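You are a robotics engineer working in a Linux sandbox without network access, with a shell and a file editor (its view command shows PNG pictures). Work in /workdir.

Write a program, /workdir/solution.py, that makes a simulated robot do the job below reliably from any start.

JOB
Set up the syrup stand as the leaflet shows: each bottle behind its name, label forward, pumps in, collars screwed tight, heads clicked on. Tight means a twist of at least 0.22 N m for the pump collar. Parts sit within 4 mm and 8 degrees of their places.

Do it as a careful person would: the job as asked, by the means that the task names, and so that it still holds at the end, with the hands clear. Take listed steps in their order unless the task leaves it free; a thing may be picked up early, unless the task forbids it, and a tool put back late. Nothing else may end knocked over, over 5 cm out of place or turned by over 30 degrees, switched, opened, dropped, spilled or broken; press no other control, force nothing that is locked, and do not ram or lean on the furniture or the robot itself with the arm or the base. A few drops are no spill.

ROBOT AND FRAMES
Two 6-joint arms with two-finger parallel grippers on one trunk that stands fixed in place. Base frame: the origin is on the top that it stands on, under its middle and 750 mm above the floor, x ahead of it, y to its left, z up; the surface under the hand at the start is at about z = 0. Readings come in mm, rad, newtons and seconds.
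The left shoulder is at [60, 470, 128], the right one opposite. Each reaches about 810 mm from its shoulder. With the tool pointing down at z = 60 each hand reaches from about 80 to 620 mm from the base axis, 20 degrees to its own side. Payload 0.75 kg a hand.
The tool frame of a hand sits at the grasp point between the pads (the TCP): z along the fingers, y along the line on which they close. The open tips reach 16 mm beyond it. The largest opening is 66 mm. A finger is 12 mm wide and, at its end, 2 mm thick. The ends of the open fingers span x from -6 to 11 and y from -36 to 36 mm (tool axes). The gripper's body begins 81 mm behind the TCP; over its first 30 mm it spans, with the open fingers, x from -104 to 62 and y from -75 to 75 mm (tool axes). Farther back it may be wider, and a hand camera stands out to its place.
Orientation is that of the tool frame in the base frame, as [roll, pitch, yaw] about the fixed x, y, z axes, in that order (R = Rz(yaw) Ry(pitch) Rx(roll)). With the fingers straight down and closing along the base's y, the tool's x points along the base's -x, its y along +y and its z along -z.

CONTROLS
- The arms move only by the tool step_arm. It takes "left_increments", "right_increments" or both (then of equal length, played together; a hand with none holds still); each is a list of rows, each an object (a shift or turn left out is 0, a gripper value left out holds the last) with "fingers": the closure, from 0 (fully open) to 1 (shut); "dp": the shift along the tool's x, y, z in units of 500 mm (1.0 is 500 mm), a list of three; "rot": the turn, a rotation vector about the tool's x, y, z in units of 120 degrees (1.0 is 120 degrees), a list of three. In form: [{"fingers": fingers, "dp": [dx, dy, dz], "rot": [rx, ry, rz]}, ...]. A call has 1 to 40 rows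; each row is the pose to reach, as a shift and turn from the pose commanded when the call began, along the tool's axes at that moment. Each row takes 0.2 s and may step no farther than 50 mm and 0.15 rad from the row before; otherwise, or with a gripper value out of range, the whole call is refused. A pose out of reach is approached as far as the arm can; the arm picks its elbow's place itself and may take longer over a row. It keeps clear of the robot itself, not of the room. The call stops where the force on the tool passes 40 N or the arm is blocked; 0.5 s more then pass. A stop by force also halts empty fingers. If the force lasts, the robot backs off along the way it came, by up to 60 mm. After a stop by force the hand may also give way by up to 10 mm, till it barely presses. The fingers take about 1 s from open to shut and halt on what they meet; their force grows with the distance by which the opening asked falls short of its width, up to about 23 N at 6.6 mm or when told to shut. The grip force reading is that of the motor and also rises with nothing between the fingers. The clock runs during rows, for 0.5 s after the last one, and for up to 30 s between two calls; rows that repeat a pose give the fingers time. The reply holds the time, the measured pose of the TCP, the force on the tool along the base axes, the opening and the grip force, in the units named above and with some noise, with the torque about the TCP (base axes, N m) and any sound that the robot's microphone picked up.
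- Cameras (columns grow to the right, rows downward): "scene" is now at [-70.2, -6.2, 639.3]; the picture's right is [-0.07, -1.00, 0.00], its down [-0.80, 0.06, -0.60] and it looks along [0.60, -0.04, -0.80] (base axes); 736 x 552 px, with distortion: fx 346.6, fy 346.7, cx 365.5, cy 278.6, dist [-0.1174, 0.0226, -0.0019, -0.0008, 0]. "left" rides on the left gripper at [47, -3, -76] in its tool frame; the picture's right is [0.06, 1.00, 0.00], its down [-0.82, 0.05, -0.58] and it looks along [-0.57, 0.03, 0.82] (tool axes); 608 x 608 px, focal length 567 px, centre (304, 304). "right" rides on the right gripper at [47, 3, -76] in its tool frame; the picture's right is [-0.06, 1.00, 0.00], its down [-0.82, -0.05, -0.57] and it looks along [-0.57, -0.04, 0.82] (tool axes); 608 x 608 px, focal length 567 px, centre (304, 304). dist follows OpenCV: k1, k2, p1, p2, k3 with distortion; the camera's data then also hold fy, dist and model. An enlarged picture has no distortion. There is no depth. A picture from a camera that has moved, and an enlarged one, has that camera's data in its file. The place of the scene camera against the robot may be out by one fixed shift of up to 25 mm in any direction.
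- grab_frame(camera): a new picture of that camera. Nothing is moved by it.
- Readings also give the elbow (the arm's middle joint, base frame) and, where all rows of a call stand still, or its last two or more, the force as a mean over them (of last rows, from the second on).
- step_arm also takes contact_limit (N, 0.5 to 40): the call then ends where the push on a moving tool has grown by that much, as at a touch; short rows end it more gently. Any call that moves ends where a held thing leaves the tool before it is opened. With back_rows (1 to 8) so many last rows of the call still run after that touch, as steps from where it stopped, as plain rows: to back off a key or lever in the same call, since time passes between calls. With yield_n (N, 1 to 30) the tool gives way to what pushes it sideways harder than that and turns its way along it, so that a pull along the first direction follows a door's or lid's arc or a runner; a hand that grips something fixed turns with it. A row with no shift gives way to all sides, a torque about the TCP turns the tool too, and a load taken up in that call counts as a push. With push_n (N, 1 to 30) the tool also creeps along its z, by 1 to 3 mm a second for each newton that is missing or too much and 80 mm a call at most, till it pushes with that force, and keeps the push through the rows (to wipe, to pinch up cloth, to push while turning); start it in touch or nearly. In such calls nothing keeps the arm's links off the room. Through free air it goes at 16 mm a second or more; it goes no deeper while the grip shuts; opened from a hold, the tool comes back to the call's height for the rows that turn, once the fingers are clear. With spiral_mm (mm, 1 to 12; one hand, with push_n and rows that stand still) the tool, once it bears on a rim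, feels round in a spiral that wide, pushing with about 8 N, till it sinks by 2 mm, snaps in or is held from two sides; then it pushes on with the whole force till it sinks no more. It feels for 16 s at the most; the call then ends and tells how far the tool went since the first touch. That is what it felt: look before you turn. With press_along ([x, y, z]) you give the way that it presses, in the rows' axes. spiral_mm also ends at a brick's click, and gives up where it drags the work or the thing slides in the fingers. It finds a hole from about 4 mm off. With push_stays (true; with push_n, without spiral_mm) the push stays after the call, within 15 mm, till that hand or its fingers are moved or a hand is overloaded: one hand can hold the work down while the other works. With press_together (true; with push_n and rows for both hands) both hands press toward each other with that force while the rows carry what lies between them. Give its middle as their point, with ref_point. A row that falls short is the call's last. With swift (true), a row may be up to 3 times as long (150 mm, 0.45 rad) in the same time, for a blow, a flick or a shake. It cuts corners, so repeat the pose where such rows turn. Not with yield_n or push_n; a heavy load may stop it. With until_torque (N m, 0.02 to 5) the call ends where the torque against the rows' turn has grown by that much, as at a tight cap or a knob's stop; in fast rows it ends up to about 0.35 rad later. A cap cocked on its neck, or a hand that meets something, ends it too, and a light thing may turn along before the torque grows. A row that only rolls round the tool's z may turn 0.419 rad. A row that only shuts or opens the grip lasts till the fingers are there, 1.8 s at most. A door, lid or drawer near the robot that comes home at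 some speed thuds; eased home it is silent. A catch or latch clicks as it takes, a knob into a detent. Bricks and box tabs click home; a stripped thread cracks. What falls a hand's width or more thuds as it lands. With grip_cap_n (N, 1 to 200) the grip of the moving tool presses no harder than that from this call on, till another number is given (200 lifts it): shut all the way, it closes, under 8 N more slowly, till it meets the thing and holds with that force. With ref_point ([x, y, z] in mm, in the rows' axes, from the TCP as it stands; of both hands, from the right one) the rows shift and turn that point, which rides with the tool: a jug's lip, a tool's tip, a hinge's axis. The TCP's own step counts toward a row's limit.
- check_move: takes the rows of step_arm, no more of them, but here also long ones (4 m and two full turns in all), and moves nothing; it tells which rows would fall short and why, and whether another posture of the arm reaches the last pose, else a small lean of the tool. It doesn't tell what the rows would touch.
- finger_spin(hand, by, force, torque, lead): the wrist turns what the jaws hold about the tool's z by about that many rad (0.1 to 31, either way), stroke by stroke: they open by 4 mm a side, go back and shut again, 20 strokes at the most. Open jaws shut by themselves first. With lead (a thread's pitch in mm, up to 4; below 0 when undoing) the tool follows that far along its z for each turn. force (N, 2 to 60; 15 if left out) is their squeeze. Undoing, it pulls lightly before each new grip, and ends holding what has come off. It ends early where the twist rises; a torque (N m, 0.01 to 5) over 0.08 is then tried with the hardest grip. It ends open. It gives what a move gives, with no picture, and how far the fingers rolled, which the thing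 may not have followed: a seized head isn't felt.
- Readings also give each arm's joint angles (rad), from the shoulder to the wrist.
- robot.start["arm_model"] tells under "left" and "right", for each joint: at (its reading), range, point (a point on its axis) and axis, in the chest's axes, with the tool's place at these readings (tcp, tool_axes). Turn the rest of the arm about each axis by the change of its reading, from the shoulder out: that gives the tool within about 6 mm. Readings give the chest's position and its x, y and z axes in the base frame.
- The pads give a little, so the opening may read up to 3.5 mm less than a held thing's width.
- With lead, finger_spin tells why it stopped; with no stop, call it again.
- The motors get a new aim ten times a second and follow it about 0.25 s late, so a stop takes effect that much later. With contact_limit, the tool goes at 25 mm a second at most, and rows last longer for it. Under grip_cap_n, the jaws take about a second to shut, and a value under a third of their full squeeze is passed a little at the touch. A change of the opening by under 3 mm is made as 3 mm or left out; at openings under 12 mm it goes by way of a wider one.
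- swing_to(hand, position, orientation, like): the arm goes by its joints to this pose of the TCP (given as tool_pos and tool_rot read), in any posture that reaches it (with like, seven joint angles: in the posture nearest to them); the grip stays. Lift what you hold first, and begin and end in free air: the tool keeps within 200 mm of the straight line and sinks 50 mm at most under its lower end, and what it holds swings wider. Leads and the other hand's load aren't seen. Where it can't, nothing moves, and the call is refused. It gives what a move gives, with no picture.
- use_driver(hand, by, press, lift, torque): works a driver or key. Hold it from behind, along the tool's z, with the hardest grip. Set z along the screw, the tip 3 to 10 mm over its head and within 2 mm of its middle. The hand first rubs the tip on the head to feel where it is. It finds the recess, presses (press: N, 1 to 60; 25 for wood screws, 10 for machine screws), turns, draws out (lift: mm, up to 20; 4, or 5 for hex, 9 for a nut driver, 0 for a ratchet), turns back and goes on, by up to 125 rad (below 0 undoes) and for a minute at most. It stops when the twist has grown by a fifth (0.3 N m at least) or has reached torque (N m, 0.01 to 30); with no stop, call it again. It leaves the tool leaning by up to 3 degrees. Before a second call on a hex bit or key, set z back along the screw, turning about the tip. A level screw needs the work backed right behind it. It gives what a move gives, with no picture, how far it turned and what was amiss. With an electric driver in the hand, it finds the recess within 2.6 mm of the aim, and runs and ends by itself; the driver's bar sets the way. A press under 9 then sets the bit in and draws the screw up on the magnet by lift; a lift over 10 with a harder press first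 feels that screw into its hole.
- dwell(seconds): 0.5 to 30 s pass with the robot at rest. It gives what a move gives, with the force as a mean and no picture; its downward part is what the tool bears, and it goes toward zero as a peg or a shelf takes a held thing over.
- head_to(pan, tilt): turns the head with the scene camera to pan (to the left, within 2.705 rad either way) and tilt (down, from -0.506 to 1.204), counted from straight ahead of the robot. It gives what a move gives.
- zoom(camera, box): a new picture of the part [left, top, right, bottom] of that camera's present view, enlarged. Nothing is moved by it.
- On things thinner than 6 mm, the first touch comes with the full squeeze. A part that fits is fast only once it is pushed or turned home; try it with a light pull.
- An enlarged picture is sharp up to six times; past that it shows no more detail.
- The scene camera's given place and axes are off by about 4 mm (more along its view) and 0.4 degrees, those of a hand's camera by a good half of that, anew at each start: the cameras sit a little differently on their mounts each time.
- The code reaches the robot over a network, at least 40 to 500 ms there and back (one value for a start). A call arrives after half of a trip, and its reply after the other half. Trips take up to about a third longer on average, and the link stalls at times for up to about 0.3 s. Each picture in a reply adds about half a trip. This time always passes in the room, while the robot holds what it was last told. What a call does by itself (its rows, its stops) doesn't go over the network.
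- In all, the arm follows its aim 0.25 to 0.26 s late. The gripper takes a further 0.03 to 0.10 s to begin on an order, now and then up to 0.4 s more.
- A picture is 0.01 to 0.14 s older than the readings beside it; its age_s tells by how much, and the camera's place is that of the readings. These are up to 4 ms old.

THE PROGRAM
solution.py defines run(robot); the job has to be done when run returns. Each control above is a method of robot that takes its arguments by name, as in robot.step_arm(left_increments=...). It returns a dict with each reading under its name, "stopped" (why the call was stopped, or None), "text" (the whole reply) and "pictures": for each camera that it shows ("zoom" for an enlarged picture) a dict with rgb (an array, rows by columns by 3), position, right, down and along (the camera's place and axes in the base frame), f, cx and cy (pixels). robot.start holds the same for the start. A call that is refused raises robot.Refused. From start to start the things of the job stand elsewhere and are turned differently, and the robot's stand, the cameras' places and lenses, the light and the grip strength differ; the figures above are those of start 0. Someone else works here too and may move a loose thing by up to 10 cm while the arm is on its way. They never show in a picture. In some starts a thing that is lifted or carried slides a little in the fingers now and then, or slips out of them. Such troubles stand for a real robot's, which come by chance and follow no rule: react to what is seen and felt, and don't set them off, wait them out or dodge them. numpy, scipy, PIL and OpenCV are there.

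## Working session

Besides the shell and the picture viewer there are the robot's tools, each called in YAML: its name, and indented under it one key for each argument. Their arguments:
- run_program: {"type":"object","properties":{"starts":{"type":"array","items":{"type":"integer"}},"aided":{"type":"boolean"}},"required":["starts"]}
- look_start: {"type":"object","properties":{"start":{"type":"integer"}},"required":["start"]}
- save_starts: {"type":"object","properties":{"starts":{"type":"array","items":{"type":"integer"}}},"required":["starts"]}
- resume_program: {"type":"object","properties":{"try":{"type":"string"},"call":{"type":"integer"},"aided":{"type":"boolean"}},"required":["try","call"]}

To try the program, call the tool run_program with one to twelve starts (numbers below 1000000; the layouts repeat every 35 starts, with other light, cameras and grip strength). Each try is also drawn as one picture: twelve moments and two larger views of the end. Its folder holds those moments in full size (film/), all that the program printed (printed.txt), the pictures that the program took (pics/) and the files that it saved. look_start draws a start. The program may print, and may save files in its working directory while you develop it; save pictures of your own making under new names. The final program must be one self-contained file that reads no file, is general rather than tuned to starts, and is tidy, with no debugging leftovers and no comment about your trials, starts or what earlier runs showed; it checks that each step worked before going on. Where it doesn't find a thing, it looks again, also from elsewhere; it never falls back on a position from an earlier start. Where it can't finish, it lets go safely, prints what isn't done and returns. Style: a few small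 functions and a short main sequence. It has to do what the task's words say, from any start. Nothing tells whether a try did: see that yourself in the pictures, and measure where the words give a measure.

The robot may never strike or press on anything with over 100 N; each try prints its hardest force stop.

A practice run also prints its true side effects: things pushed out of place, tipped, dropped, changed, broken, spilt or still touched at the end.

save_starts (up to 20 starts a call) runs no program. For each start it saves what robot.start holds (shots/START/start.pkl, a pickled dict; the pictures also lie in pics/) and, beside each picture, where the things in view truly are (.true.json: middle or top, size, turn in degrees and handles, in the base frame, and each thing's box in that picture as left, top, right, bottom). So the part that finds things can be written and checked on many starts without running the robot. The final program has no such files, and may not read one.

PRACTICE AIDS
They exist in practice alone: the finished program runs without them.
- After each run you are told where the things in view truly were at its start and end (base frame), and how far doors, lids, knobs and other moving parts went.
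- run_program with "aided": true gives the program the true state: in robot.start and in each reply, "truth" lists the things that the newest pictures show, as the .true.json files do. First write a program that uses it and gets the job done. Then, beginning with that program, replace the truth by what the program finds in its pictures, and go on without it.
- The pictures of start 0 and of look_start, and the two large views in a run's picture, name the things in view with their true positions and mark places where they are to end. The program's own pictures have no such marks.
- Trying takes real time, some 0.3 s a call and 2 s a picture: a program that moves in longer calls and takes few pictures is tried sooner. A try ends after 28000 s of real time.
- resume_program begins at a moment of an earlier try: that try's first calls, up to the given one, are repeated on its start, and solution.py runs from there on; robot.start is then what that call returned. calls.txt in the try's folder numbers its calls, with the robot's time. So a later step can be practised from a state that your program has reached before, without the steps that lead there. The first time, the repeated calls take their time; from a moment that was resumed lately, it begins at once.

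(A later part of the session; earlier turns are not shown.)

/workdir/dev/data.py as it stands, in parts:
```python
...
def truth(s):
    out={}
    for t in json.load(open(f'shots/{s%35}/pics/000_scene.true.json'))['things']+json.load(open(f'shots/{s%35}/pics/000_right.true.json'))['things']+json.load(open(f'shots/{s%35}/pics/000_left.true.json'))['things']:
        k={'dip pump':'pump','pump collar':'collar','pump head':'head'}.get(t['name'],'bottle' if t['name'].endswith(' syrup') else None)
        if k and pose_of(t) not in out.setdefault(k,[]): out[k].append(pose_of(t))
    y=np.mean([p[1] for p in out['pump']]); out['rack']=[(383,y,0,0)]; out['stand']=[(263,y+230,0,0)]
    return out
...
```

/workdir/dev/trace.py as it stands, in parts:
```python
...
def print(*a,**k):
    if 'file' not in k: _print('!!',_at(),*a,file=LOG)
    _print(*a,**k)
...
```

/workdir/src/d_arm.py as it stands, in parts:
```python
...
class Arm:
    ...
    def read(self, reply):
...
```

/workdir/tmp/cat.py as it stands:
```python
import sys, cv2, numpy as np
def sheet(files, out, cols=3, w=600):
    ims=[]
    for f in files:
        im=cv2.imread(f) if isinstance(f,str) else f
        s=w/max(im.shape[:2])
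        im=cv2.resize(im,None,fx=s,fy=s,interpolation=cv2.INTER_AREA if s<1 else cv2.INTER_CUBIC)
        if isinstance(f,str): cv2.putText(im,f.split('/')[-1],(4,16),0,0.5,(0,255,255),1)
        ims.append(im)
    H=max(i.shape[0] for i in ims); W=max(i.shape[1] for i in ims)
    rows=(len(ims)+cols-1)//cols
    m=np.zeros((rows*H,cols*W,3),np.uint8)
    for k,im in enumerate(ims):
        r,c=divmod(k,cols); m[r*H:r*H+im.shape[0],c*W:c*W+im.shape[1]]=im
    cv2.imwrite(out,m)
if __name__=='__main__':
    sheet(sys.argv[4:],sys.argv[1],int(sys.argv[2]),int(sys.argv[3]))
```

```bash
cd /workdir && for s in 70 72 74 76 80 81; do echo "##### $s"; awk '/== .*head clicked/{p=1} p' runs/027_start$s/log.txt | grep -E "^==|^!!|creep|travel|\[[0-9]+ step|sight H" | cut -c1-215 | head -34; done
```

```text
##### 70
== #601 t917 head clicked 85
   #604 t927 travel left (259.8 10.2 253.6 yaw -67 tilt 10)
    #605 t927 sight H o229_head (263.3 2.0 171.8 yaw 177 lean 0.0) moved [ 0.3 -0.9  0.8] [-0.  -0.  -2.4] sup 0.73 ERR [ 0.3 -0.5 -0.2] yaw -1 TILT 1
      [617 step_arm t=942] stopped in row 4 (left hand): the force on the tool passed its limit at 40 N (the readings are from after the stop)  
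     #617 t942 creep 10  off [ 1.2 -3.  22. ] z/F 30.4/1 28.4/1 24.1/2 23.6/4 21.8/7 21.6/14 21.5/20 21.3/31 22.0/4 lat 1.3 0.9 0.8 2.0 3.3
    #620 t946 sight H o230_head (263.2 3.4 170.2 yaw 177 lean 0.0) moved [-0.1  1.4  2.2] [-0.  -0.   0.5] sup 0.59 ERR [0.2 0.8 1.2] yaw -2 TILT 7
!! #620 t946 Trying again: a head does not click.
== #624 t952 head clicked 85
   #626 t959 travel left (260.1 10.7 252.8 yaw -66 tilt 10)
    #627 t959 sight H o232_head (264.1 3.3 170.2 yaw 177 lean 0.0) moved [ 0.9 -0.1 -0. ] [0. 0. 0.] sup 0.68 ERR [1.  0.7 1.2] yaw -2 TILT 7
      [638 step_arm t=973] heard: snap SNAP ['heard: snap']
     #639 t974 creep 10 SNAP off [-1.1 -1.8 18.7] z/F 28.8/2 26.0/1 22.8/0 22.7/2 22.7/6 22.6/17 22.3/24 18.7/32 18.7/13 lat 1.5 1.8 2.7 2.1 2.1
    #642 t978 sight H o233_head (264.3 1.4 167.0 yaw 175 lean 0.0) moved [ 0.2 -1.9 -1. ] [ 0.   0.  -2.4] sup 0.62 ERR [1.3 0.5 2. ] yaw -3 TILT 7
== #643 t978 head clicked 0
   #646 t989 travel right (263.9 -83.7 254.0 yaw 62 tilt 0)
    #647 t989 sight H o235_head (263.9 -83.5 171.6 yaw -179 lean 0.0) moved [0.  0.1 0.6] [-0.  -0.   1.3] sup 0.80 ERR [-0.2 -0.1 -0.4] yaw 1 TILT 1
      [657 step_arm t=1001] heard: snap SNAP ['heard: snap']
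     #658 t1002 creep 9 SNAP off [ 0.5  1.3 16. ] z/F 33.5/1 29.9/1 26.8/1 24.5/0 21.7/1 21.7/7 20.8/18 16.1/23 16.0/7 lat 0.4 0.3 1.0 0.5 1.4
    #661 t1006 sight H o236_head (263.8 -83.5 165.7 yaw -180 lean 0.0) moved [-0.1 -0.  -2.3] [-0.   0.  -0.1] sup 0.78 ERR [-0.3 -0.1 -0.3] yaw 0 TILT 0
== #662 t1006 head clicked -85
   #664 t1010 travel right (262.4 -168.8 254.0 yaw 56 tilt 0)
    #665 t1010 sight H o238_head (262.3 -169.2 170.6 yaw -178 lean 0.0) moved [-0.1 -0.4 -0.4] [0.  0.  2.1] sup 0.78 ERR [-0.8 -0.2 -0.4] yaw 0 TILT 0
      [676 step_arm t=1024] heard: snap SNAP ['heard: snap']
     #677 t1025 creep 10 SNAP off [ 0.7 -0.3 17. ] z/F 32.0/0 30.6/1 28.5/1 25.7/1 22.0/12 21.9/16 20.7/21 17.0/29 17.0/8 lat 0.7 1.0 0.6 0.8 0.8
    #680 t1029 sight H o239_head (262.9 -169.1 165.8 yaw -178 lean 0.0) moved [ 0.6  0.  -2.2] [-0.   0.  -0.1] sup 0.83 ERR [-0.2 -0.2 -0.2] yaw 0 TILT 0
##### 72
== #600 t1019 head clicked 85
   #603 t1030 travel left (265.5 4.4 253.6 yaw -66 tilt 10)
    #604 t1030 sight H o225_head (268.9 -3.3 173.1 yaw 177 lean 0.0) moved [ 0.2 -0.4  2.1] [-0.  -0.  -2.6] sup 0.74 ERR [0.5 0.4 0.1] yaw -2 TILT 1
      [617 step_arm t=1048] stopped in row 4 (left hand): the force on the tool passed its limit at 40 N (the readings are from after the stop)  
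     #617 t1048 creep 11  off [ 4.   0.8 20.7] z/F 28.1/1 25.3/2 23.8/3 23.7/3 21.3/15 21.1/16 20.9/23 20.2/31 20.7/2 lat 1.1 1.4 2.0 3.6 4.1
    #620 t1052 sight H o226_head (269.9 -0.4 170.9 yaw 177 lean 0.0) moved [1.  2.9 2.9] [ 0.  -0.   0.5] sup 0.60 ERR [ 0.5  0.1 -1.1] yaw 0 TILT 11
!! #620 t1052 Trying again: a head does not click.
== #624 t1058 head clicked 85
   #626 t1065 travel left (266.7 6.9 253.4 yaw -66 tilt 10)
    #627 t1065 sight H o228_head (270.0 -0.1 171.4 yaw 177 lean 0.0) moved [0.1 0.3 0.6] [ 0. -0. -0.] sup 0.62 ERR [ 0.6  0.4 -0.6] yaw 0 TILT 11
      [639 step_arm t=1082] stopped in row 4 (left hand): the force on the tool passed its limit at 40 N (the readings are from after the stop)  
     #639 t1082 creep 10  off [ 1.5 -0.5 22.2] z/F 30.5/2 26.8/1 25.7/2 22.4/1 22.3/8 22.3/13 22.0/22 21.4/28 22.2/-1 lat 1.3 1.4 1.3 2.0 1.6
    #642 t1086 sight H o229_head (269.9 -1.4 170.8 yaw 176 lean 0.0) moved [-0.1 -1.3  2.8] [ 0. -0. -1.] sup 0.68 ERR [0.5 1.4 0.8] yaw -1 TILT 9
!! #642 t1086 Trying again: a head does not click.
== #646 t1091 head clicked 85
   #648 t1099 travel left (266.6 5.9 253.3 yaw -66 tilt 10)
    #649 t1099 sight H o231_head (269.7 -1.6 170.2 yaw 177 lean 0.0) moved [-0.2 -0.2 -0.6] [0.  0.  0.3] sup 0.65 ERR [0.3 1.1 0.2] yaw -0 TILT 9
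      [661 step_arm t=1116] heard: snap SNAP ['heard: snap']
     #662 t1117 creep 11 SNAP off [-0.2 -1.3 19.1] z/F 27.4/2 26.0/2 24.5/2 23.4/5 23.4/13 23.1/19 22.7/25 19.3/32 19.1/15 lat 0.3 1.4 1.0 0.8 1.3
    #665 t1121 sight H o232_head (270.5 -3.7 166.1 yaw 176 lean 0.0) moved [ 0.8 -2.1 -1.9] [-0. -0. -1.] sup 0.51 ERR [1.1 0.3 0.1] yaw -1 TILT 4
!! #665 t1121 Trying again: a head is not where it should be.
== #671 t1129 head clicked 85
   #673 t1137 travel left (266.4 5.7 250.6 yaw -66 tilt 10)
    #674 t1137 sight H o234_head (270.1 -3.4 166.5 yaw 175 lean 0.0) moved [ 0.5 -1.9 -1.5] [-0.  -0.  -1.2] sup 0.65 ERR [0.8 0.6 0.5] yaw -2 TILT 4
!! #674 t1137 Trying again: a head does not point forward.
== #678 t1142 head on 85
   #680 t1152 travel left (253.2 4.3 230.1 yaw -25 tilt 20)
    #681 t1152 sight H o236_head (270.0 -3.4 166.7 yaw 175 lean 0.0) moved [-0.1  0.1  0.2] [ 0.  -0.  -0.1] sup 0.67 ERR [0.7 0.7 0.7] yaw -2 TILT 4
     #685 t1159 creep 3  off [-0.8 -0.9 -0.8] z/F 14.0/0 9.7/3 -0.8/2 lat 6.1 2.9 1.2
    #686 t1159 sight H o237_head (269.8 -3.5 167.0 yaw 175 lean 0.0) moved [-0.2 -0.1  0.3] [-0.  -0.  -0.3] sup 0.57 ERR [0.4 0.7 1. ] yaw -2 TILT 4
!! #686 t1159 Trying again: a head is not where it should be.
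== #692 t1167 head on 85
   #693 t1184 travel right (310.2 -429.4 215.0 yaw 7 tilt 0)
   #695 t1189 travel right (219.5 -397.8 215.0 yaw 21 tilt 15)
##### 74
== #598 t965 head clicked 85
   #601 t976 travel left (261.8 1.5 253.6 yaw -67 tilt 10)
    #602 t976 sight H o230_head (265.8 -6.9 171.3 yaw 178 lean 0.0) moved [ 0.8 -1.   0.3] [-0.  -0.  -1.9] sup 0.72 ERR [-0.4 -0.  -0.7] yaw -1 TILT 0
      [614 step_arm t=991] stopped in row 4 (left hand): the force on the tool passed its limit at 40 N (the readings are from after the stop)  
     #614 t991 creep 10  off [ 1.6 -1.2 23.6] z/F 29.1/2 26.3/2 25.6/1 24.8/4 24.7/5 22.6/18 22.3/19 22.0/30 23.6/0 lat 0.6 1.3 1.4 1.5 2.0
    #617 t995 sight H o231_head (265.1 -3.9 170.6 yaw -179 lean 0.0) moved [-0.7  3.   2.6] [ 0.  -0.   2.5] sup 0.57 ERR [-0.1  1.2  0.6] yaw -0 TILT 8
!! #617 t995 Trying again: a head is not where it should be.
== #621 t1000 head clicked 85
   #623 t1008 travel left (262.6 0.5 250.6 yaw -67 tilt 10)
    #624 t1008 sight H o233_head (265.4 -4.9 169.3 yaw -179 lean 0.0) moved [-0.4  2.   1.3] [-0.  -0.   2.4] sup 0.63 ERR [ 0.3  0.3 -0.7] yaw -0 TILT 8
      [635 step_arm t=1022] heard: snap SNAP ['heard: snap']
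     #636 t1023 creep 10 SNAP off [-0.7 -2.4 20.2] z/F 32.1/2 29.2/1 29.4/1 25.5/2 24.8/6 24.6/14 24.0/21 20.3/26 20.2/13 lat 0.5 0.5 1.5 2.2 2.5
    #639 t1027 sight H o234_head (264.5 -5.3 167.3 yaw 179 lean 0.0) moved [-0.9 -0.4 -0.7] [ 0.   0.  -1.5] sup 0.62 ERR [-0.6  1.3  1.3] yaw -2 TILT 3
== #640 t1027 head clicked 0
   #643 t1038 travel right (265.1 -90.2 254.0 yaw 62 tilt 0)
    #644 t1038 sight H o236_head (264.7 -90.6 171.4 yaw -178 lean 0.0) moved [-0.4 -0.4  0.4] [0.  0.  1.1] sup 0.76 ERR [-0.4  0.3  0.4] yaw 1 TILT 0
      [655 step_arm t=1052] heard: snap SNAP ['heard: snap']
     #656 t1053 creep 10 SNAP off [-0.5  0.3 15.7] z/F 33.0/0 29.5/1 24.7/2 23.3/2 21.1/4 21.1/6 20.3/18 15.8/18 15.7/9 lat 0.5 0.5 1.5 0.9 0.5
    #659 t1057 sight H o237_head (264.5 -90.9 166.2 yaw -178 lean 0.0) moved [-0.3 -0.3 -1.8] [-0.   0.   0.4] sup 0.69 ERR [-0.7 -0.2  0.2] yaw 1 TILT 2
== #660 t1057 head clicked -85
   #662 t1062 travel right (265.0 -175.3 254.0 yaw 55 tilt 0)
    #663 t1062 sight H o239_head (264.5 -176.6 171.3 yaw -179 lean 0.0) moved [-0.6 -1.3  0.3] [ 0.   0.  -0.4] sup 0.77 ERR [-0.7 -0.4  0.3] yaw 1 TILT 1
      [674 step_arm t=1075] heard: snap SNAP ['heard: snap']
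     #675 t1077 creep 10 SNAP off [ 1.3  0.7 15.7] z/F 31.6/1 28.1/3 25.1/1 23.8/1 21.0/11 20.4/16 19.5/21 15.6/25 15.7/8 lat 1.5 1.5 1.4 1.2 1.4
    #678 t1080 sight H o240_head (264.7 -176.9 166.4 yaw -179 lean 0.0) moved [ 0.3 -0.4 -1.6] [-0.   0.  -0.1] sup 0.85 ERR [-0.4 -0.8  0.4] yaw 2 TILT 1
##### 76
== #767 t1295 head clicked 85
   #770 t1309 travel left (277.9 54.9 254.0 yaw -62 tilt 0)
    #771 t1309 sight H o289_head (277.7 54.2 172.7 yaw 177 lean 0.0) moved [-0.3 -0.7  1.7] [ 0.  0. -3.] sup 0.83 ERR [-0.6 -0.6 -0.3] yaw -2 TILT 2
      [782 step_arm t=1324] heard: snap SNAP ['heard: snap']
     #783 t1325 creep 10 SNAP off [ 2.2  0.4 14.3] z/F 29.7/1 26.0/1 24.0/2 21.7/2 21.5/5 19.2/11 18.3/19 14.2/25 14.3/11 lat 1.5 2.3 1.9 2.1 2.2
    #786 t1330 sight H o290_head (277.8 55.0 166.9 yaw 178 lean 0.0) moved [ 0.1  0.8 -1.1] [-0.  -0.   0.5] sup 0.84 ERR [-0.4  0.   0.9] yaw -0 TILT 0
== #787 t1330 head clicked 0
   #790 t1341 travel right (274.0 -37.2 253.6 yaw 64 tilt 10)
    #791 t1341 sight H o292_head (277.7 -30.1 171.3 yaw -179 lean 0.0) moved [ 0.3 -0.1  0.3] [0.  0.  1.3] sup 0.78 ERR [-0.5 -0.  -0.7] yaw 2 TILT 1
      [803 step_arm t=1358] stopped in row 4 (right hand): the force on the tool passed its limit at 40 N (the readings are from after the stop)  
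     #803 t1358 creep 10  off [ 5.9 -0.6 20.4] z/F 28.8/2 26.0/2 23.5/0 23.4/5 22.0/7 21.4/16 20.5/21 20.0/31 20.4/0 lat 1.6 2.4 3.8 5.0 6.0
    #806 t1362 sight H o293_head (279.8 -33.7 171.5 yaw -179 lean 0.0) moved [ 2.1 -3.7  3.5] [-0.  -0.  -0.4] sup 0.62 ERR [ 0.6 -0.6 -1.5] yaw -0 TILT 15
!! #806 t1362 Trying again: a head does not click.
== #810 t1368 head clicked 0
   #812 t1375 travel right (276.2 -40.9 254.1 yaw 63 tilt 10)
    #813 t1375 sight H o295_head (279.9 -33.7 172.0 yaw -179 lean 0.0) moved [0.  0.  0.5] [-0.  -0.   0.2] sup 0.64 ERR [ 0.6 -0.6 -1. ] yaw -0 TILT 15
      [825 step_arm t=1392] stopped in row 4 (right hand): the force on the tool passed its limit at 40 N (the readings are from after the stop)  
     #825 t1392 creep 10  off [ 1.1  2.  20.2] z/F 29.1/2 26.6/2 24.0/1 21.3/2 21.2/4 20.9/14 20.7/20 20.3/29 20.2/3 lat 1.1 1.4 1.2 1.7 2.2
    #828 t1396 sight H o296_head (279.7 -33.0 171.9 yaw -178 lean 0.0) moved [-0.2  0.7  3.9] [ 0.  -0.   0.9] sup 0.65 ERR [ 0.5 -1.2 -1.1] yaw -0 TILT 16
!! #828 t1396 Trying again: a head does not click.
== #832 t1402 head clicked 0
   #834 t1409 travel right (276.1 -40.1 254.4 yaw 63 tilt 10)
    #835 t1409 sight H o298_head (279.9 -33.2 171.7 yaw -178 lean 0.0) moved [ 0.2 -0.2 -0.2] [-0.  -0.  -0.3] sup 0.63 ERR [ 0.7 -1.3 -1.3] yaw -0 TILT 16
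     #848 t1426 creep 11  off [ 1.4  0.6 20. ] z/F 28.9/1 26.4/2 23.4/2 21.5/3 21.4/5 21.3/13 20.7/23 20.3/34 20.0/14 lat 0.9 1.4 1.9 2.0 1.5
    #851 t1431 sight H o299_head (281.0 -32.5 170.7 yaw -178 lean 0.0) moved [1.1 0.7 2.7] [ 0.  -0.  -0.1] sup 0.48 ERR [ 0.7 -0.6 -2.3] yaw -1 TILT 17
!! #851 t1431 Trying again: a head is not where it should be.
== #855 t1436 head clicked 0
   #857 t1444 travel right (276.3 -40.4 250.6 yaw 63 tilt 10)
    #858 t1444 sight H o301_head (280.9 -32.1 169.8 yaw -178 lean 0.0) moved [1.  1.1 1.8] [-0. -0. -0.] sup 0.63 ERR [ 0.7 -0.2 -3.2] yaw -1 TILT 17
      [870 step_arm t=1460] stopped in row 4 (right hand): the force on the tool passed its limit at 40 N (the readings are from after the stop)  
     #870 t1460 creep 10  off [ 0.3  1.6 23. ] z/F 31.6/2 29.8/2 25.6/1 23.6/2 23.5/5 23.3/10 23.1/18 22.6/27 23.0/1 lat 1.3 1.3 1.5 1.5 1.6
    #873 t1464 sight H o302_head (280.4 -33.1 171.5 yaw -177 lean 0.0) moved [-0.5 -1.   3.5] [-0.  -0.   1.9] sup 0.61 ERR [ 0.2 -0.8 -1.5] yaw -1 TILT 16
!! #873 t1464 Trying again: a head does not click.
== #877 t1470 head clicked 0
##### 80
== #598 t1100 head clicked 85
   #601 t1112 travel left (249.1 9.1 253.6 yaw -68 tilt 10)
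    #602 t1112 sight H o230_head (252.2 -0.1 172.3 yaw 177 lean 0.0) moved [ 0.1 -1.8  1.3] [ 0. -0. -3.] sup 0.70 ERR [-0.4 -1.6 -0.7] yaw -2 TILT 2
     #614 t1130 creep 10  off [ 1.9  0.4 20.1] z/F 31.5/1 24.6/3 24.5/3 24.5/7 21.2/10 21.2/18 21.0/25 20.2/34 20.1/15 lat 2.3 2.0 1.9 2.4 1.9
    #617 t1136 sight H o231_head (251.9 1.0 168.1 yaw 177 lean 0.0) moved [-0.3  1.   0.1] [ 0.   0.  -0.2] sup 0.68 ERR [ 0.3 -1.5 -0.9] yaw -2 TILT 6
== #618 t1136 head clicked 0
   #621 t1148 travel right (253.3 -83.5 254.0 yaw 63 tilt 0)
    #622 t1148 sight H o233_head (253.4 -83.4 170.3 yaw -178 lean 0.0) moved [ 0.   0.1 -0.7] [-0.  -0.   1.1] sup 0.80 ERR [-0.2 -0.3 -0.7] yaw 1 TILT 1
      [632 step_arm t=1163] heard: snap SNAP ['heard: snap']
     #633 t1164 creep 9 SNAP off [ 0.6  0.7 17.6] z/F 33.0/1 30.3/1 26.8/1 25.5/2 22.4/4 22.3/16 21.8/19 17.6/27 17.6/11 lat 0.7 0.8 0.9 0.7 0.9
    #636 t1169 sight H o234_head (253.4 -83.3 165.4 yaw -178 lean 0.0) moved [ 0.   0.1 -2.6] [-0.   0.   0.4] sup 0.77 ERR [-0.2 -0.3 -0.6] yaw 1 TILT 0
== #637 t1169 head clicked -85
   #639 t1175 travel right (254.9 -169.5 254.0 yaw 57 tilt 0)
    #640 t1175 sight H o236_head (254.5 -169.2 172.3 yaw 167 lean 0.0) moved [-0.4  0.4  1.3] [ -0.    0.  -11.4] sup 0.70 ERR [-1.7 -6.8 -0.7] yaw 25 TILT 0
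!! #640 t1175 Trying again: a head does not point forward.
== #644 t1180 head on -85
   #646 t1192 travel right (254.5 -169.2 237.8 yaw 147 tilt 0)
    #647 t1192 sight H o238_head (254.3 -169.3 172.1 yaw 156 lean 0.0) moved [-0.2 -0.2 -0.2] [ -0.   0. -11.] sup 0.63 ERR [-0.9 -4.  -0.9] yaw 14 TILT 0
     #651 t1199 creep 3  off [-0.7  1.2 -0.4] z/F 19.0/3 9.1/4 -0.4/4 lat 0.6 0.5 1.4
    #652 t1199 sight H o239_head (254.6 -169.4 172.7 yaw 156 lean 0.0) moved [ 0.3 -0.1  0.7] [-0.   0.   0.3] sup 0.62 ERR [-0.7 -4.1 -0.3] yaw 14 TILT 0
   #657 t1208 travel right (240.5 -164.6 231.7 yaw 160 tilt 0)
     #669 t1224 creep 7  off [-1.3  0.3  7.6] z/F 22.5/-0 19.4/1 15.4/1 12.0/1 7.6/5 7.6/13 7.6/-0 lat 0.5 1.3 1.4 1.3 1.4
     #679 t1236 creep 7  off [0.4 0.2 2.5] z/F 19.8/1 15.7/1 11.4/1 8.2/0 5.3/3 3.2/10 2.5/-0 lat 0.4 0.3 0.4 0.4 0.4
    #683 t1241 sight H o254_head (255.1 -170.0 172.1 yaw -180 lean 1.7) moved [ 0.7 -1.1  0.7] [-0.4 -1.6 -0.4] sup 0.73 ERR [ 1.8 -0.5 -0.4] yaw 1 TILT 4
== #684 t1241 head clicked -85
   #686 t1251 travel right (255.1 -170.0 254.0 yaw 57 tilt 0)
    #687 t1251 sight H o256_head (255.4 -170.1 171.4 yaw 180 lean 0.0) moved [ 0.3 -0.   0.4] [-0.   0.  -0.6] sup 0.75 ERR [ 1.8 -0.3 -1.6] yaw 1 TILT 4
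      [697 step_arm t=1266] heard: snap SNAP ['heard: snap']
     #698 t1267 creep 9 SNAP off [-0.4 -0.2 16.4] z/F 35.2/1 32.9/1 31.6/1 23.8/4 22.5/9 22.0/13 21.0/16 17.0/16 16.4/8 lat 0.5 1.1 0.8 0.4 0.4
    #701 t1271 sight H o257_head (254.9 -170.0 166.8 yaw 180 lean 0.0) moved [-0.5  0.1 -1.2] [-0.  -0.   0.3] sup 0.72 ERR [ 1.3 -1.3 -0.2] yaw -0 TILT 3
##### 81
== #626 t980 head clicked 85
   #629 t994 travel left (268.0 25.2 253.6 yaw -65 tilt 10)
    #630 t994 sight H o240_head (271.9 18.0 171.4 yaw 178 lean 0.0) moved [0.5 0.1 0.4] [ 0.  0. -2.] sup 0.77 ERR [0.  0.8 0.4] yaw -0 TILT 1
      [642 step_arm t=1009] stopped in row 4 (left hand): the force on the tool passed its limit at 40 N (the readings are from after the stop)  
     #642 t1009 creep 10  off [ 2.  -0.7 21.5] z/F 29.0/2 25.5/1 24.2/2 23.2/3 22.8/8 21.8/13 21.3/21 20.7/28 21.5/-0 lat 0.3 0.9 1.9 1.8 2.1
    #645 t1013 sight H o241_head (272.5 19.3 169.6 yaw 178 lean 0.0) moved [0.6 1.3 1.6] [0.  0.  0.1] sup 0.66 ERR [ 0.7  0.  -1.4] yaw -0 TILT 9
!! #645 t1013 Trying again: a head does not click.
== #649 t1018 head clicked 85
   #651 t1026 travel left (269.1 26.5 252.2 yaw -65 tilt 10)
    #652 t1026 sight H o243_head (272.6 19.4 169.5 yaw 178 lean 0.0) moved [ 0.   0.1 -0.1] [ 0. -0.  0.] sup 0.66 ERR [ 0.7  0.1 -1.5] yaw -0 TILT 9
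     #665 t1042 creep 11  off [ 0.5  0.3 22.1] z/F 28.2/1 26.6/2 24.9/1 23.7/5 23.5/15 23.3/18 22.8/24 22.3/37 22.1/16 lat 1.3 1.2 1.3 1.2 0.5
    #668 t1047 sight H o244_head (272.7 18.3 168.4 yaw 176 lean 0.0) moved [ 0.2 -1.1  0.4] [ 0.   0.  -1.5] sup 0.64 ERR [ 0.8 -0.5 -1.6] yaw -2 TILT 7
== #669 t1047 head clicked 0
   #672 t1058 travel right (272.2 -68.3 254.0 yaw 62 tilt 0)
    #673 t1058 sight H o246_head (271.5 -68.0 172.6 yaw -177 lean 0.0) moved [-0.7  0.4  1.6] [-0.  0.  1.] sup 0.74 ERR [-0.4  0.2 -0.4] yaw 1 TILT 2
      [684 step_arm t=1072] heard: snap SNAP ['heard: snap']
     #685 t1073 creep 10 SNAP off [-0.6  1.1 14.2] z/F 30.4/1 29.0/-0 23.3/2 21.5/3 21.5/3 19.6/13 18.1/22 14.2/27 14.2/11 lat 0.6 1.0 1.1 1.2 1.3
    #688 t1076 sight H o247_head (271.4 -67.6 165.4 yaw -176 lean 0.0) moved [-0.1  0.4 -2.6] [-0.   0.   0.4] sup 0.78 ERR [-0.5 -0.5 -0.6] yaw 2 TILT 0
== #689 t1076 head clicked -85
   #691 t1080 travel right (274.1 -152.6 254.0 yaw 56 tilt 0)
    #692 t1080 sight H o249_head (274.2 -151.7 169.3 yaw 180 lean 0.0) moved [ 0.1  0.8 -1.7] [ 0.  0. -1.] sup 0.81 ERR [ 1.3  0.5 -3.7] yaw -0 TILT 6
      [704 step_arm t=1095] stopped in row 4 (right hand): the force on the tool passed its limit at 47 N (the readings are from after the stop)  
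     #704 t1095 creep 10  off [ 0.6  1.4 21.3] z/F 31.2/3 28.1/1 27.1/3 22.9/5 22.7/10 22.1/15 21.9/21 21.7/30 21.3/-0 lat 1.0 1.4 1.3 0.9 1.5
    #707 t1099 sight H o250_head (272.0 -152.9 169.9 yaw -179 lean 0.0) moved [-2.2 -1.2  1.9] [-0.   0.   1.8] sup 0.69 ERR [ 0.1 -1.2  0.9] yaw 0 TILT 4
!! #707 t1099 Trying again: a head does not click.
== #711 t1103 head clicked -85
   #713 t1110 travel right (272.0 -152.9 252.9 yaw 56 tilt 0)
    #714 t1110 sight H o252_head (271.8 -152.9 170.3 yaw -179 lean 0.0) moved [-0.2 -0.   0.4] [-0.  0. -0.] sup 0.72 ERR [-0.1 -1.2  1.3] yaw 0 TILT 4
      [724 step_arm t=1122] heard: snap SNAP ['heard: snap']
     #725 t1123 creep 9 SNAP off [-0.6  0.7 16.3] z/F 36.8/1 31.7/1 25.0/3 24.1/3 20.6/4 19.6/12 19.2/16 16.3/19 16.3/3 lat 0.1 0.5 1.3 1.0 0.9
    #728 t1127 sight H o253_head (271.6 -151.7 166.3 yaw -177 lean 0.0) moved [-0.1  1.2 -1.7] [-0.   0.   1.7] sup 0.67 ERR [ 0.8 -0.5  1.3] yaw 2 TILT 2
```

```bash
cd /workdir && cat runs/027_start78/log.txt | cut -c1-200; python3 tmp/cat.py tmp/a.png 3 500 $(ls runs/027_start78/pics/*_left.png | tail -6)
```

```text
#5 t6 FOUND stand [('(253.3 -88.5 -1.3 yaw -0 lean 0.0)', 0.82, 0)]
    #6 t6 find_furniture S o001_stand (255.3 -88.9 -4.7 yaw -0 lean 0.0) moved [ 1.9 -0.4 -3.4] [-0.  -0.   0.1] sup 0.93 
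#6 t6 FOUND leaflet [('(573.6 41.6 1.1 yaw -1 lean 0.0)', 0.79, 0)]
#6 t6 FOUND rack [('(375.4 -318.9 -0.4 yaw 0 lean 0.0)', 0.85, 0)]
OFF [-7.74 -8.88  0.  ]
slots [117, 3, 38] stand (255.3 -88.9 0.0 yaw -0 lean 0.0) sunk -4.69
#8 t6 FOUND bottle [('(278.6 124.3 -0.3 yaw 23 lean 0.0)', 0.84, 43), ('(378.5 -2.6 -0.3 yaw 16 lean 0.0)', 0.84, 354), ('(99.6 99.4 0.2 yaw 23 lean 0.0)', 0.83, 140)]
#8 t6 FOUND collar [('(244.4 -275.3 -0.2 yaw 0 lean 0.0)', 0.87, 0), ('(436.5 -242.0 0.2 yaw -0 lean 0.0)', 0.86, 0), ('(149.8 -211.4 0.1 yaw 0 lean 0.0)', 0.86, 0)]
#8 t6 FOUND head [('(211.8 -359.9 -0.1 yaw -102 lean 0.0)', 0.81, 0), ('(320.1 -379.1 -0.4 yaw -80 lean 0.0)', 0.75, 0), ('(155.8 -315.0 0.0 yaw 147 lean 0.0)', 0.74, 0)]
   #9 t56 travel left (199.7 82.7 215.0 yaw -71 tilt 0)
    cal sup 0.64 [ 1.97  0.32 -0.02  1.62  1.19 -2.78] [ -1.89 -14.73   0.48]
   #11 t60 travel left (134.3 -13.0 215.0 yaw -36 tilt 0)
    cal sup 0.59 [ 0.51  0.57 -0.48  2.13  0.81 -4.25] [ 3.28 -8.86  0.78]
   #13 t64 travel left (94.6 149.7 215.0 yaw -51 tilt 15)
    cal sup 0.80 [ 2.61  1.45 -0.88  2.95  1.76 -2.2 ] [-16.94 -14.02  -0.79]
   #15 t69 travel left (426.6 346.1 215.0 yaw -116 tilt 30)
    cal sup 0.36 [ 2.32  1.47 -0.63  2.94  1.3  -2.57] [-14.72 -12.56   1.66]
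   #17 t74 travel left (260.4 53.8 215.0 yaw -96 tilt 0)
    cal sup 0.46 [ 2.64  1.33 -0.62  3.01  1.54 -2.21] [-17.92 -14.08  -0.26]
   #19 t82 travel left (277.4 -21.7 215.0 yaw 179 tilt 30)
    cal sup 0.59 [ 2.55  1.14 -0.39  3.08  1.45 -2.24] [-17.86 -15.44   0.06]
!! #20 t82 Stopped: the left hand's camera does not make out the stand. Not done: [['bottle in', 'pump in', 'collar on', 'collar tight', 'head on', 'head clicked'], ['bottle in', 'pump in', 'collar on
END #24 t95
```

View /workdir/tmp/a.png

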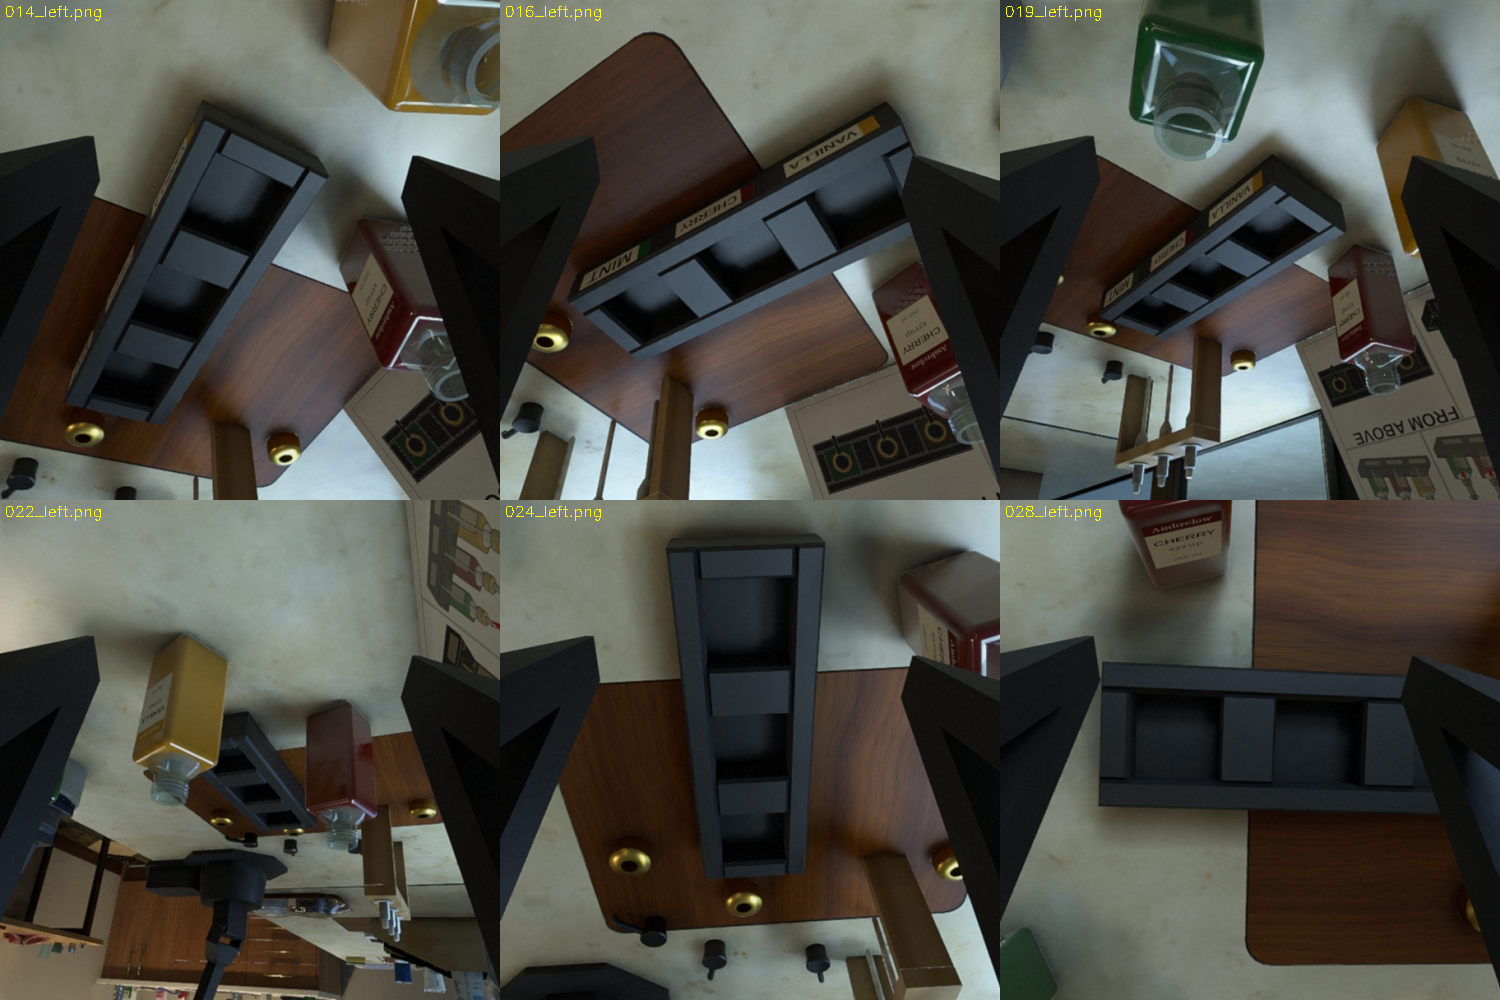

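```bash
cd /workdir && for d in runs/027_*; do echo $d $(grep "cal sup" $d/log.txt | awk '{print $3}'); done; grep -h "^CAL" runs/027_*/log.txt | cut -c1-150
```

```text
runs/027_start101 0.87 0.91 0.92 0.83 0.87 0.95 0.89 0.96 0.92 0.84 0.89 0.91
runs/027_start102 0.84 0.85 0.88 0.87 0.82 0.90 0.88 0.93 0.91 0.87 0.89 0.92
runs/027_start70 0.83 0.85 0.87 0.90 0.87 0.89 0.86 0.89 0.88 0.78 0.88 0.88
runs/027_start72 0.83 0.89 0.89 0.81 0.82 0.92 0.89 0.94 0.91 0.85 0.91 0.93
runs/027_start74 0.86 0.90 0.90 0.86 0.86 0.91 0.89 0.92 0.89 0.82 0.87 0.90
runs/027_start76 0.87 0.92 0.93 0.89 0.87 0.92 0.85 0.88 0.87 0.82 0.83 0.85
runs/027_start78 0.64 0.59 0.80 0.36 0.46 0.59
runs/027_start80 0.80 0.81 0.80 0.88 0.82 0.84 0.80 0.75 0.84 0.73 0.77 0.81
runs/027_start81 0.85 0.89 0.91 0.86 0.87 0.90 0.84 0.82 0.83 0.76 0.77 0.85
runs/027_start85 0.84 0.92 0.87 0.87 0.87 0.85 0.81 0.80 0.85 0.79 0.76 0.80
runs/027_start88 0.88 0.94 0.93 0.88 0.87 0.93 0.87 0.91 0.89 0.88 0.91 0.87
runs/027_start92 0.87 0.93 0.94 0.89 0.89 0.90 0.90 0.91 0.91 0.85 0.90 0.90
CAL left [ 0.4  -0.28  0.07 -0.36  1.67  0.68  0.37  0.75 -2.23  0.12 -0.18 -0.1  18.32 10.65 -0.13  0.1   0.17  0.02]
CAL right [ 0.25 -0.4  -0.07 -0.58 -1.95  0.44 -1.34  0.46  2.47 -0.12  0.1   0.11  8.81 10.76 -1.74 -0.06  0.21  0.01]
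CAL left [ 1.01  0.06 -0.46 -4.28 -1.55  0.92 -0.3   0.47 -1.29  0.05 -0.    0.05 -6.05 -7.8   0.14 -0.19  0.07  0.04]
CAL right [ 0.38  0.1  -0.39 -2.08  0.17 -1.27 -0.78  2.41 -2.88 -0.02  0.06 -0.   -6.25 -9.44 -0.83 -0.09 -0.04  0.01]
CAL left [ 1.   -0.01 -0.18 -4.07  0.71 -0.55  2.52  1.94 -1.04  0.26 -0.03 -0.11  6.14  1.    0.68 -0.11  0.09  0.04]
CAL right [-1.83 -0.3  -0.09  5.38 -1.19  0.01  0.66  0.84  3.75 -0.19  0.06  0.   -5.24 -7.52 -1.91  0.39  0.06 -0.07]
CAL left [ 0.42 -0.36 -0.21 -0.93 -0.81 -1.67  0.37 -0.25 -0.7   0.13 -0.06 -0.13  1.8  -5.81  0.34 -0.15  0.54  0.02]
CAL right [-0.36  0.01 -0.04  1.46 -1.91 -1.12 -1.31  1.2  -2.03  0.02  0.02 -0.02 -0.69 -8.75 -0.79  0.07 -0.05 -0.02]
CAL left [ -0.09  -0.28  -0.24   0.97   1.66  -0.51  -0.18   1.04  -2.43   0.29   0.01  -0.02   4.64 -11.74   0.5    0.17   0.31  -0.  ]
CAL right [ -0.02   0.31   0.39   0.9    0.1   -0.8   -0.13   1.52   3.42  -0.03  -0.06  -0.09   5.68 -11.85   0.32   0.11  -0.36   0.  ]
CAL left [ 0.64 -0.14 -0.18 -1.55  0.66  0.68  3.34  0.9  -0.45 -0.08  0.15  0.06 15.16  1.08 -0.99  0.07  0.09  0.03]
CAL right [ 0.    0.26  0.53  1.09 -0.89 -2.38  0.2   0.83  0.32  0.01 -0.04 -0.15 16.13 -1.25  0.46  0.07 -0.47  0.  ]
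CAL left [  0.51  -0.14  -0.    -0.36   0.11  -2.21  -0.21  -2.68   0.33   0.12   0.07  -0.06 -13.01  -4.58   0.7   -0.08   0.29   0.02]
CAL right [ 0.7  -0.07 -0.22 -0.28  0.42 -0.85 -1.15  0.5   1.48 -0.11  0.06  0.02 -4.73 -5.31 -0.95  0.07  0.21  0.03]
CAL left [ 0.9   0.14 -0.27 -1.34 -0.6  -1.01  1.58 -2.25 -2.62  0.16  0.06 -0.04  0.06 11.41  0.3  -0.14  0.09  0.04]
CAL right [-0.21 -0.03  0.11  2.72 -0.85 -2.42 -0.42  0.71 -1.08 -0.16  0.04 -0.09  9.19  7.93 -1.83  0.14 -0.13 -0.01]
CAL left [ -0.82   0.21   0.42   3.02  -2.06   3.52   0.71   0.01  -1.87   0.08  -0.16   0.05 -14.78   4.18   1.67   0.15  -0.3   -0.03]
CAL right [-0.39 -0.26  0.07  1.7   3.64  0.18 -0.86  0.19 -0.73  0.05  0.16  0.12  2.45  3.83 -0.3  -0.05  0.01 -0.02]
CAL left [  0.45   0.    -0.05  -2.15  -0.2   -2.02   0.72  -0.91  -1.88   0.14   0.17   0.   -10.32  -1.44  -0.56  -0.07  -0.09   0.02]
CAL right [ 0.22 -0.04  0.35 -0.66  0.9  -0.12 -0.66  1.28 -3.99  0.1  -0.08 -0.05 -6.87 -4.33  0.49  0.05 -0.16  0.01]
CAL left [ -0.74   0.19  -0.1    1.23  -0.92  -1.49  -1.04   0.91   0.6   -0.17  -0.06  -0.09 -10.41   4.91  -0.05   0.14  -0.08  -0.03]
CAL right [ 0.2  -0.13  0.41 -2.22  1.15 -0.22  1.66  1.48 -2.63  0.1  -0.   -0.05 -8.42  8.7  -0.79 -0.16 -0.02  0.  ]
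```

```bash
cd /workdir && cat > tmp/moves.py <<'E'
import sys,ast,re,numpy as np
for d in sys.argv[1:]:
    print('####',d); seen={}
    L=open(d+'/truth.txt').read().split('\n')[:-1]
    first=ast.literal_eval(L[0].split(' ',3)[3]); 
    known=[]
    for l in L:
        n,name,t,tr=l.split(' ',3); tr=ast.literal_eval(tr)
        if isinstance(tr,dict): tr=tr['things']
        for x in tr:
            if 'centre' not in x: continue
            c=np.array(x['centre']); 
            ontable=x['foot_top_z'][0]<8 if 'foot_top_z' in x else True
            if not ontable: continue
            if not any(k==x['name'] and np.linalg.norm(p-c)<4 for k,p in known):
                known.append((x['name'],c))
                if int(n)>36: print(n,t,x['name'],c,x['yaw'],x.get('tilt'))
E
python3 tmp/moves.py runs/027_start{70,72,74,76,80,81,85,88,92,101,102} | grep -v "nut\|mill\|crank\|drawer\|leaflet" | cut -c1-100
```

```text
#### runs/027_start70
#### runs/027_start72
279 477.5 pump collar [  30. -191.   10.] -113.0 0
#### runs/027_start74
#### runs/027_start76
552 929.0 pump head [ 222. -243.   10.] 11.0 0
#### runs/027_start80
#### runs/027_start81
#### runs/027_start85
66 183.6 pump collar [382. -26.  10.] -72.0 0
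97 254.0 pump head [139. -91.  10.] -179.0 0
344 645.3 pump collar [ 170. -226.   10.] -71.0 0
848 1477.2 dip pump [ 379. -114.   33.] -87.0 111
848 1477.2 mint syrup [ 356. -114.   41.] -88.0 111
848 1477.2 pump collar [ 417. -112.   18.] -82.0 111
849 1477.2 dip pump [ 383. -114.   32.] -87.0 110
849 1477.2 mint syrup [ 361. -115.   40.] -88.0 110
849 1477.2 pump collar [ 421. -112.   18.] -82.0 110
863 1494.9 pump head [ 265. -129.   38.] -59.0 86
#### runs/027_start88
#### runs/027_start92
348 555.2 pump collar [ 277. -240.   10.] -79.0 0
#### runs/027_start101
#### runs/027_start102
```

```bash
cd /workdir && echo 72; grep -n -B12 -A8 "!! #2[0-9][0-9]" runs/027_start72/log.txt | cut -c1-190 | head -30; echo 85; grep -B5 -A3 -E "!! #[34][0-9][0-9]" runs/027_start85/log.txt | cut -c1-190;  echo 88; grep -B9 -A7 -E "!! .*slipped" runs/027_start88/log.txt | cut -c1-190
```

```text
72
201-    #254 t440 <lambda> S o114_pump (267.0 -171.7 277.8 yaw 0 lean 0.8) moved [-0.5 -1.3 -0.4] [ 0.5 -0.2  0. ] sup 0.87 ERR [ 0.2 -1.4 -1.2] yaw 0 TILT 0
202-    #254 t440 take_aim H o115_bottle (268.3 -172.4 9.7 yaw 179 lean 0.0) moved [ 0.5  0.8 -0.3] [-0. -0. -0.] sup 0.85 ERR [-0.6  0.4 -0.3] yaw -0 TILT 0
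203-     #270 t462 creep 16  off [-0.3  0.3  3.5] z/F 67.5/2 57.1/3 42.6/3 37.8/1 29.1/0 18.4/3 8.5/3 3.5/8 3.5/2 lat 0.4 0.8 1.1 0.5 0.5
204-    #271 t462 gauge H o116_pump (267.8 -171.9 142.0 yaw 0 lean 0.5) moved [-0.2 -0.2  0.7] [-0.3 -0.3 -0. ] sup 0.80 ERR [ 0.2 -0.4  0. ] yaw 0 TILT 0
205-    #271 t462 gauge H o117_pump (267.7 -171.9 142.6 yaw 0 lean 0.8) moved [-0.4 -0.2  1.2] [-0.3 -0.7 -0. ] sup 0.80 ERR [ 0.3 -0.4  0.6] yaw 0 TILT 0
206-    #272 t462 <lambda> S o118_pump (267.5 -172.3 141.7 yaw 0 lean 0.7) moved [-0.3 -0.5 -0.3] [ 0.3 -0.4  0. ] sup 0.86 ERR [ 0.2 -0.6 -0.3] yaw 0 TILT 0
207-    #275 t468 sight H o119_pump (268.1 -171.6 140.9 yaw -0 lean 0.1) moved [-0.2  0.7 -0.8] [-0.1 -0.1 -0. ] sup 0.84 ERR [ 0.3  0.  -1.1] yaw 0 TILT 0
208-    #276 t468 after S o120_pump (268.1 -172.4 140.8 yaw -0 lean 0.0) moved [-0.  -0.8 -1.2] [ 0. -0. -0.] sup 0.84 ERR [ 0.1 -0.7 -1.2] yaw 0 TILT 0
209-== #276 t468 collar on 85
210-   #276 t468 PICK collar (78.8 -253.6 -0.0 yaw 0 lean 0.0) cost 16
211-   #278 t478 travel right (60.2 -253.6 63.0 yaw 0 tilt 20)
212-    #279 t478 sight H o121_collar (85.1 -254.1 1.7 yaw 0 lean 0.0) moved [ 6.3 -0.5  1.8] [-0. -0.  0.] sup 0.08 ERR [-70.8   5.7   1.2] yaw 0 TILT 0
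213:!! #279 t478 Trying again: a collar is not where it should be.
214-    #283 t487 track S o122_stand (268.9 -87.8 -0.0 yaw -0 lean 0.0) moved [-0.1 -0.1 -0. ] [ 0. -0. -0.] sup 0.93 
215-#285 t487 FOUND collar [('(35.8 -198.5 0.2 yaw -0 lean 0.0)', 0.93, 0)]
216-== #285 t487 collar on 85
217-   #285 t487 PICK collar (156.2 -259.6 -0.1 yaw -0 lean 0.0) cost 16
218-   #287 t502 travel right (161.0 -277.5 63.0 yaw 105 tilt 20)
219-    #288 t502 sight H o123_collar (156.4 -261.5 1.6 yaw -0 lean 0.0) moved [ 0.2 -2.   1.7] [ 0.  0. -0.] sup 0.91 ERR [ 0.5 -1.8  1.1] yaw 0 TILT 0
220-     #292 t508 creep 3  off [ 1.5  0.1 -0.4] z/F 18.0/6 9.0/4 -0.4/4 lat 6.5 2.3 1.5
221-    #293 t508 sight H o124_collar (156.2 -261.1 0.9 yaw -0 lean 0.0) moved [-0.2  0.4 -0.7] [ 0. -0.  0.] sup 0.89 ERR [ 0.3 -1.4  0.4] yaw 0 TILT 0
85
    #341 t636 after S o139_pump (256.2 -106.4 141.3 yaw 0 lean 0.0) moved [ 0.9  1.3 -0.7] [-0.  0. -0.] sup 0.83 ERR [ 1.   0.6 -0.7] yaw 0 TILT 0
== #341 t636 collar on 85
   #341 t636 PICK collar (115.9 -175.4 -0.2 yaw -0 lean 0.0) cost 24
   #343 t645 travel right (88.4 -175.4 59.5 yaw -0 tilt 30)
    #344 t645 sight H o140_collar (119.8 -179.5 0.4 yaw -0 lean 0.0) moved [ 3.9 -4.1  0.5] [ 0.  0. -0.] sup 0.32 ERR [-41.4  38.5  -0.1] yaw 0 TILT 0
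!! #344 t645 Trying again: a collar is not where it should be.
    #348 t655 track S o141_stand (254.3 -22.0 0.0 yaw -0 lean 0.0) moved [ 0.1 -0.   0. ] [-0.  -0.  -0.1] sup 0.93 
#350 t655 FOUND collar [('(161.1 -218.0 -0.1 yaw 0 lean 0.0)', 0.84, 0)]
== #350 t655 collar on 85
88
    #82 t210 read_faces S o028_bottle (375.9 109.0 -0.8 yaw 22 lean 0.0) moved [-1.   0.2 -0.2] [ 0.  -0.   2.4] sup 0.72 ERR [ 0.1  0.3 -0.8] yaw -179 TILT 0
   faces {180: 1.0}
   #82 t210 PICK bottle (377.0 108.8 -0.7 yaw -160 lean 0.0) cost 16
   #84 t223 travel left (370.8 126.3 171.4 yaw -70 tilt 20)
    #85 t223 sight H o029_bottle (375.4 109.8 0.0 yaw -160 lean 0.0) moved [-1.6  1.   0.7] [-0.   0.   0.9] sup 0.76 ERR [-0.5  1.   0. ] yaw -1 TILT 0
     #89 t230 creep 3  off [-0.6 -1.4  0.5] z/F 16.7/3 8.1/3 0.5/4 lat 8.2 2.3 1.5
    #90 t230 sight H o030_bottle (375.4 109.0 -0.5 yaw -159 lean 0.0) moved [ 0.  -0.8 -0.5] [ 0.  -0.   0.3] sup 0.66 ERR [-0.5  0.2 -0.5] yaw -0 TILT 0
     #93 t234 settle 3 [ 0.   0.3 -1.5]
      [95 step_arm t=238] stopped in row 7 (left hand): the held thing left the tool  
!! #95 t238 Trying again: a bottle has slipped from the fingers.
    #99 t247 track S o031_stand (250.9 -34.2 0.0 yaw -0 lean 0.0) moved [ 0. -0.  0.] [ 0. -0.  0.] sup 0.93 
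    #100 t247 track S o032_rack (371.3 -264.6 -0.9 yaw -0 lean 0.0) moved [-0.  -0.3 -0. ] [-0. -0. -0.] sup 0.82 
#102 t247 FOUND bottle [('(373.8 110.2 -0.7 yaw 18 lean 0.0)', 0.82, 6)]
== #102 t247 bottle in 0
    #103 t247 read_faces S o033_bottle (373.3 109.5 -1.1 yaw 17 lean 0.0) moved [-0.4 -0.8 -0.5] [-0.  0. -1.] sup 0.61 ERR [ 0.5 -1.3 -1.1] yaw 176 TILT 0
   faces {180: 1.0}
   #103 t247 PICK bottle (373.8 110.2 -0.7 yaw -162 lean 0.0) cost 16
```

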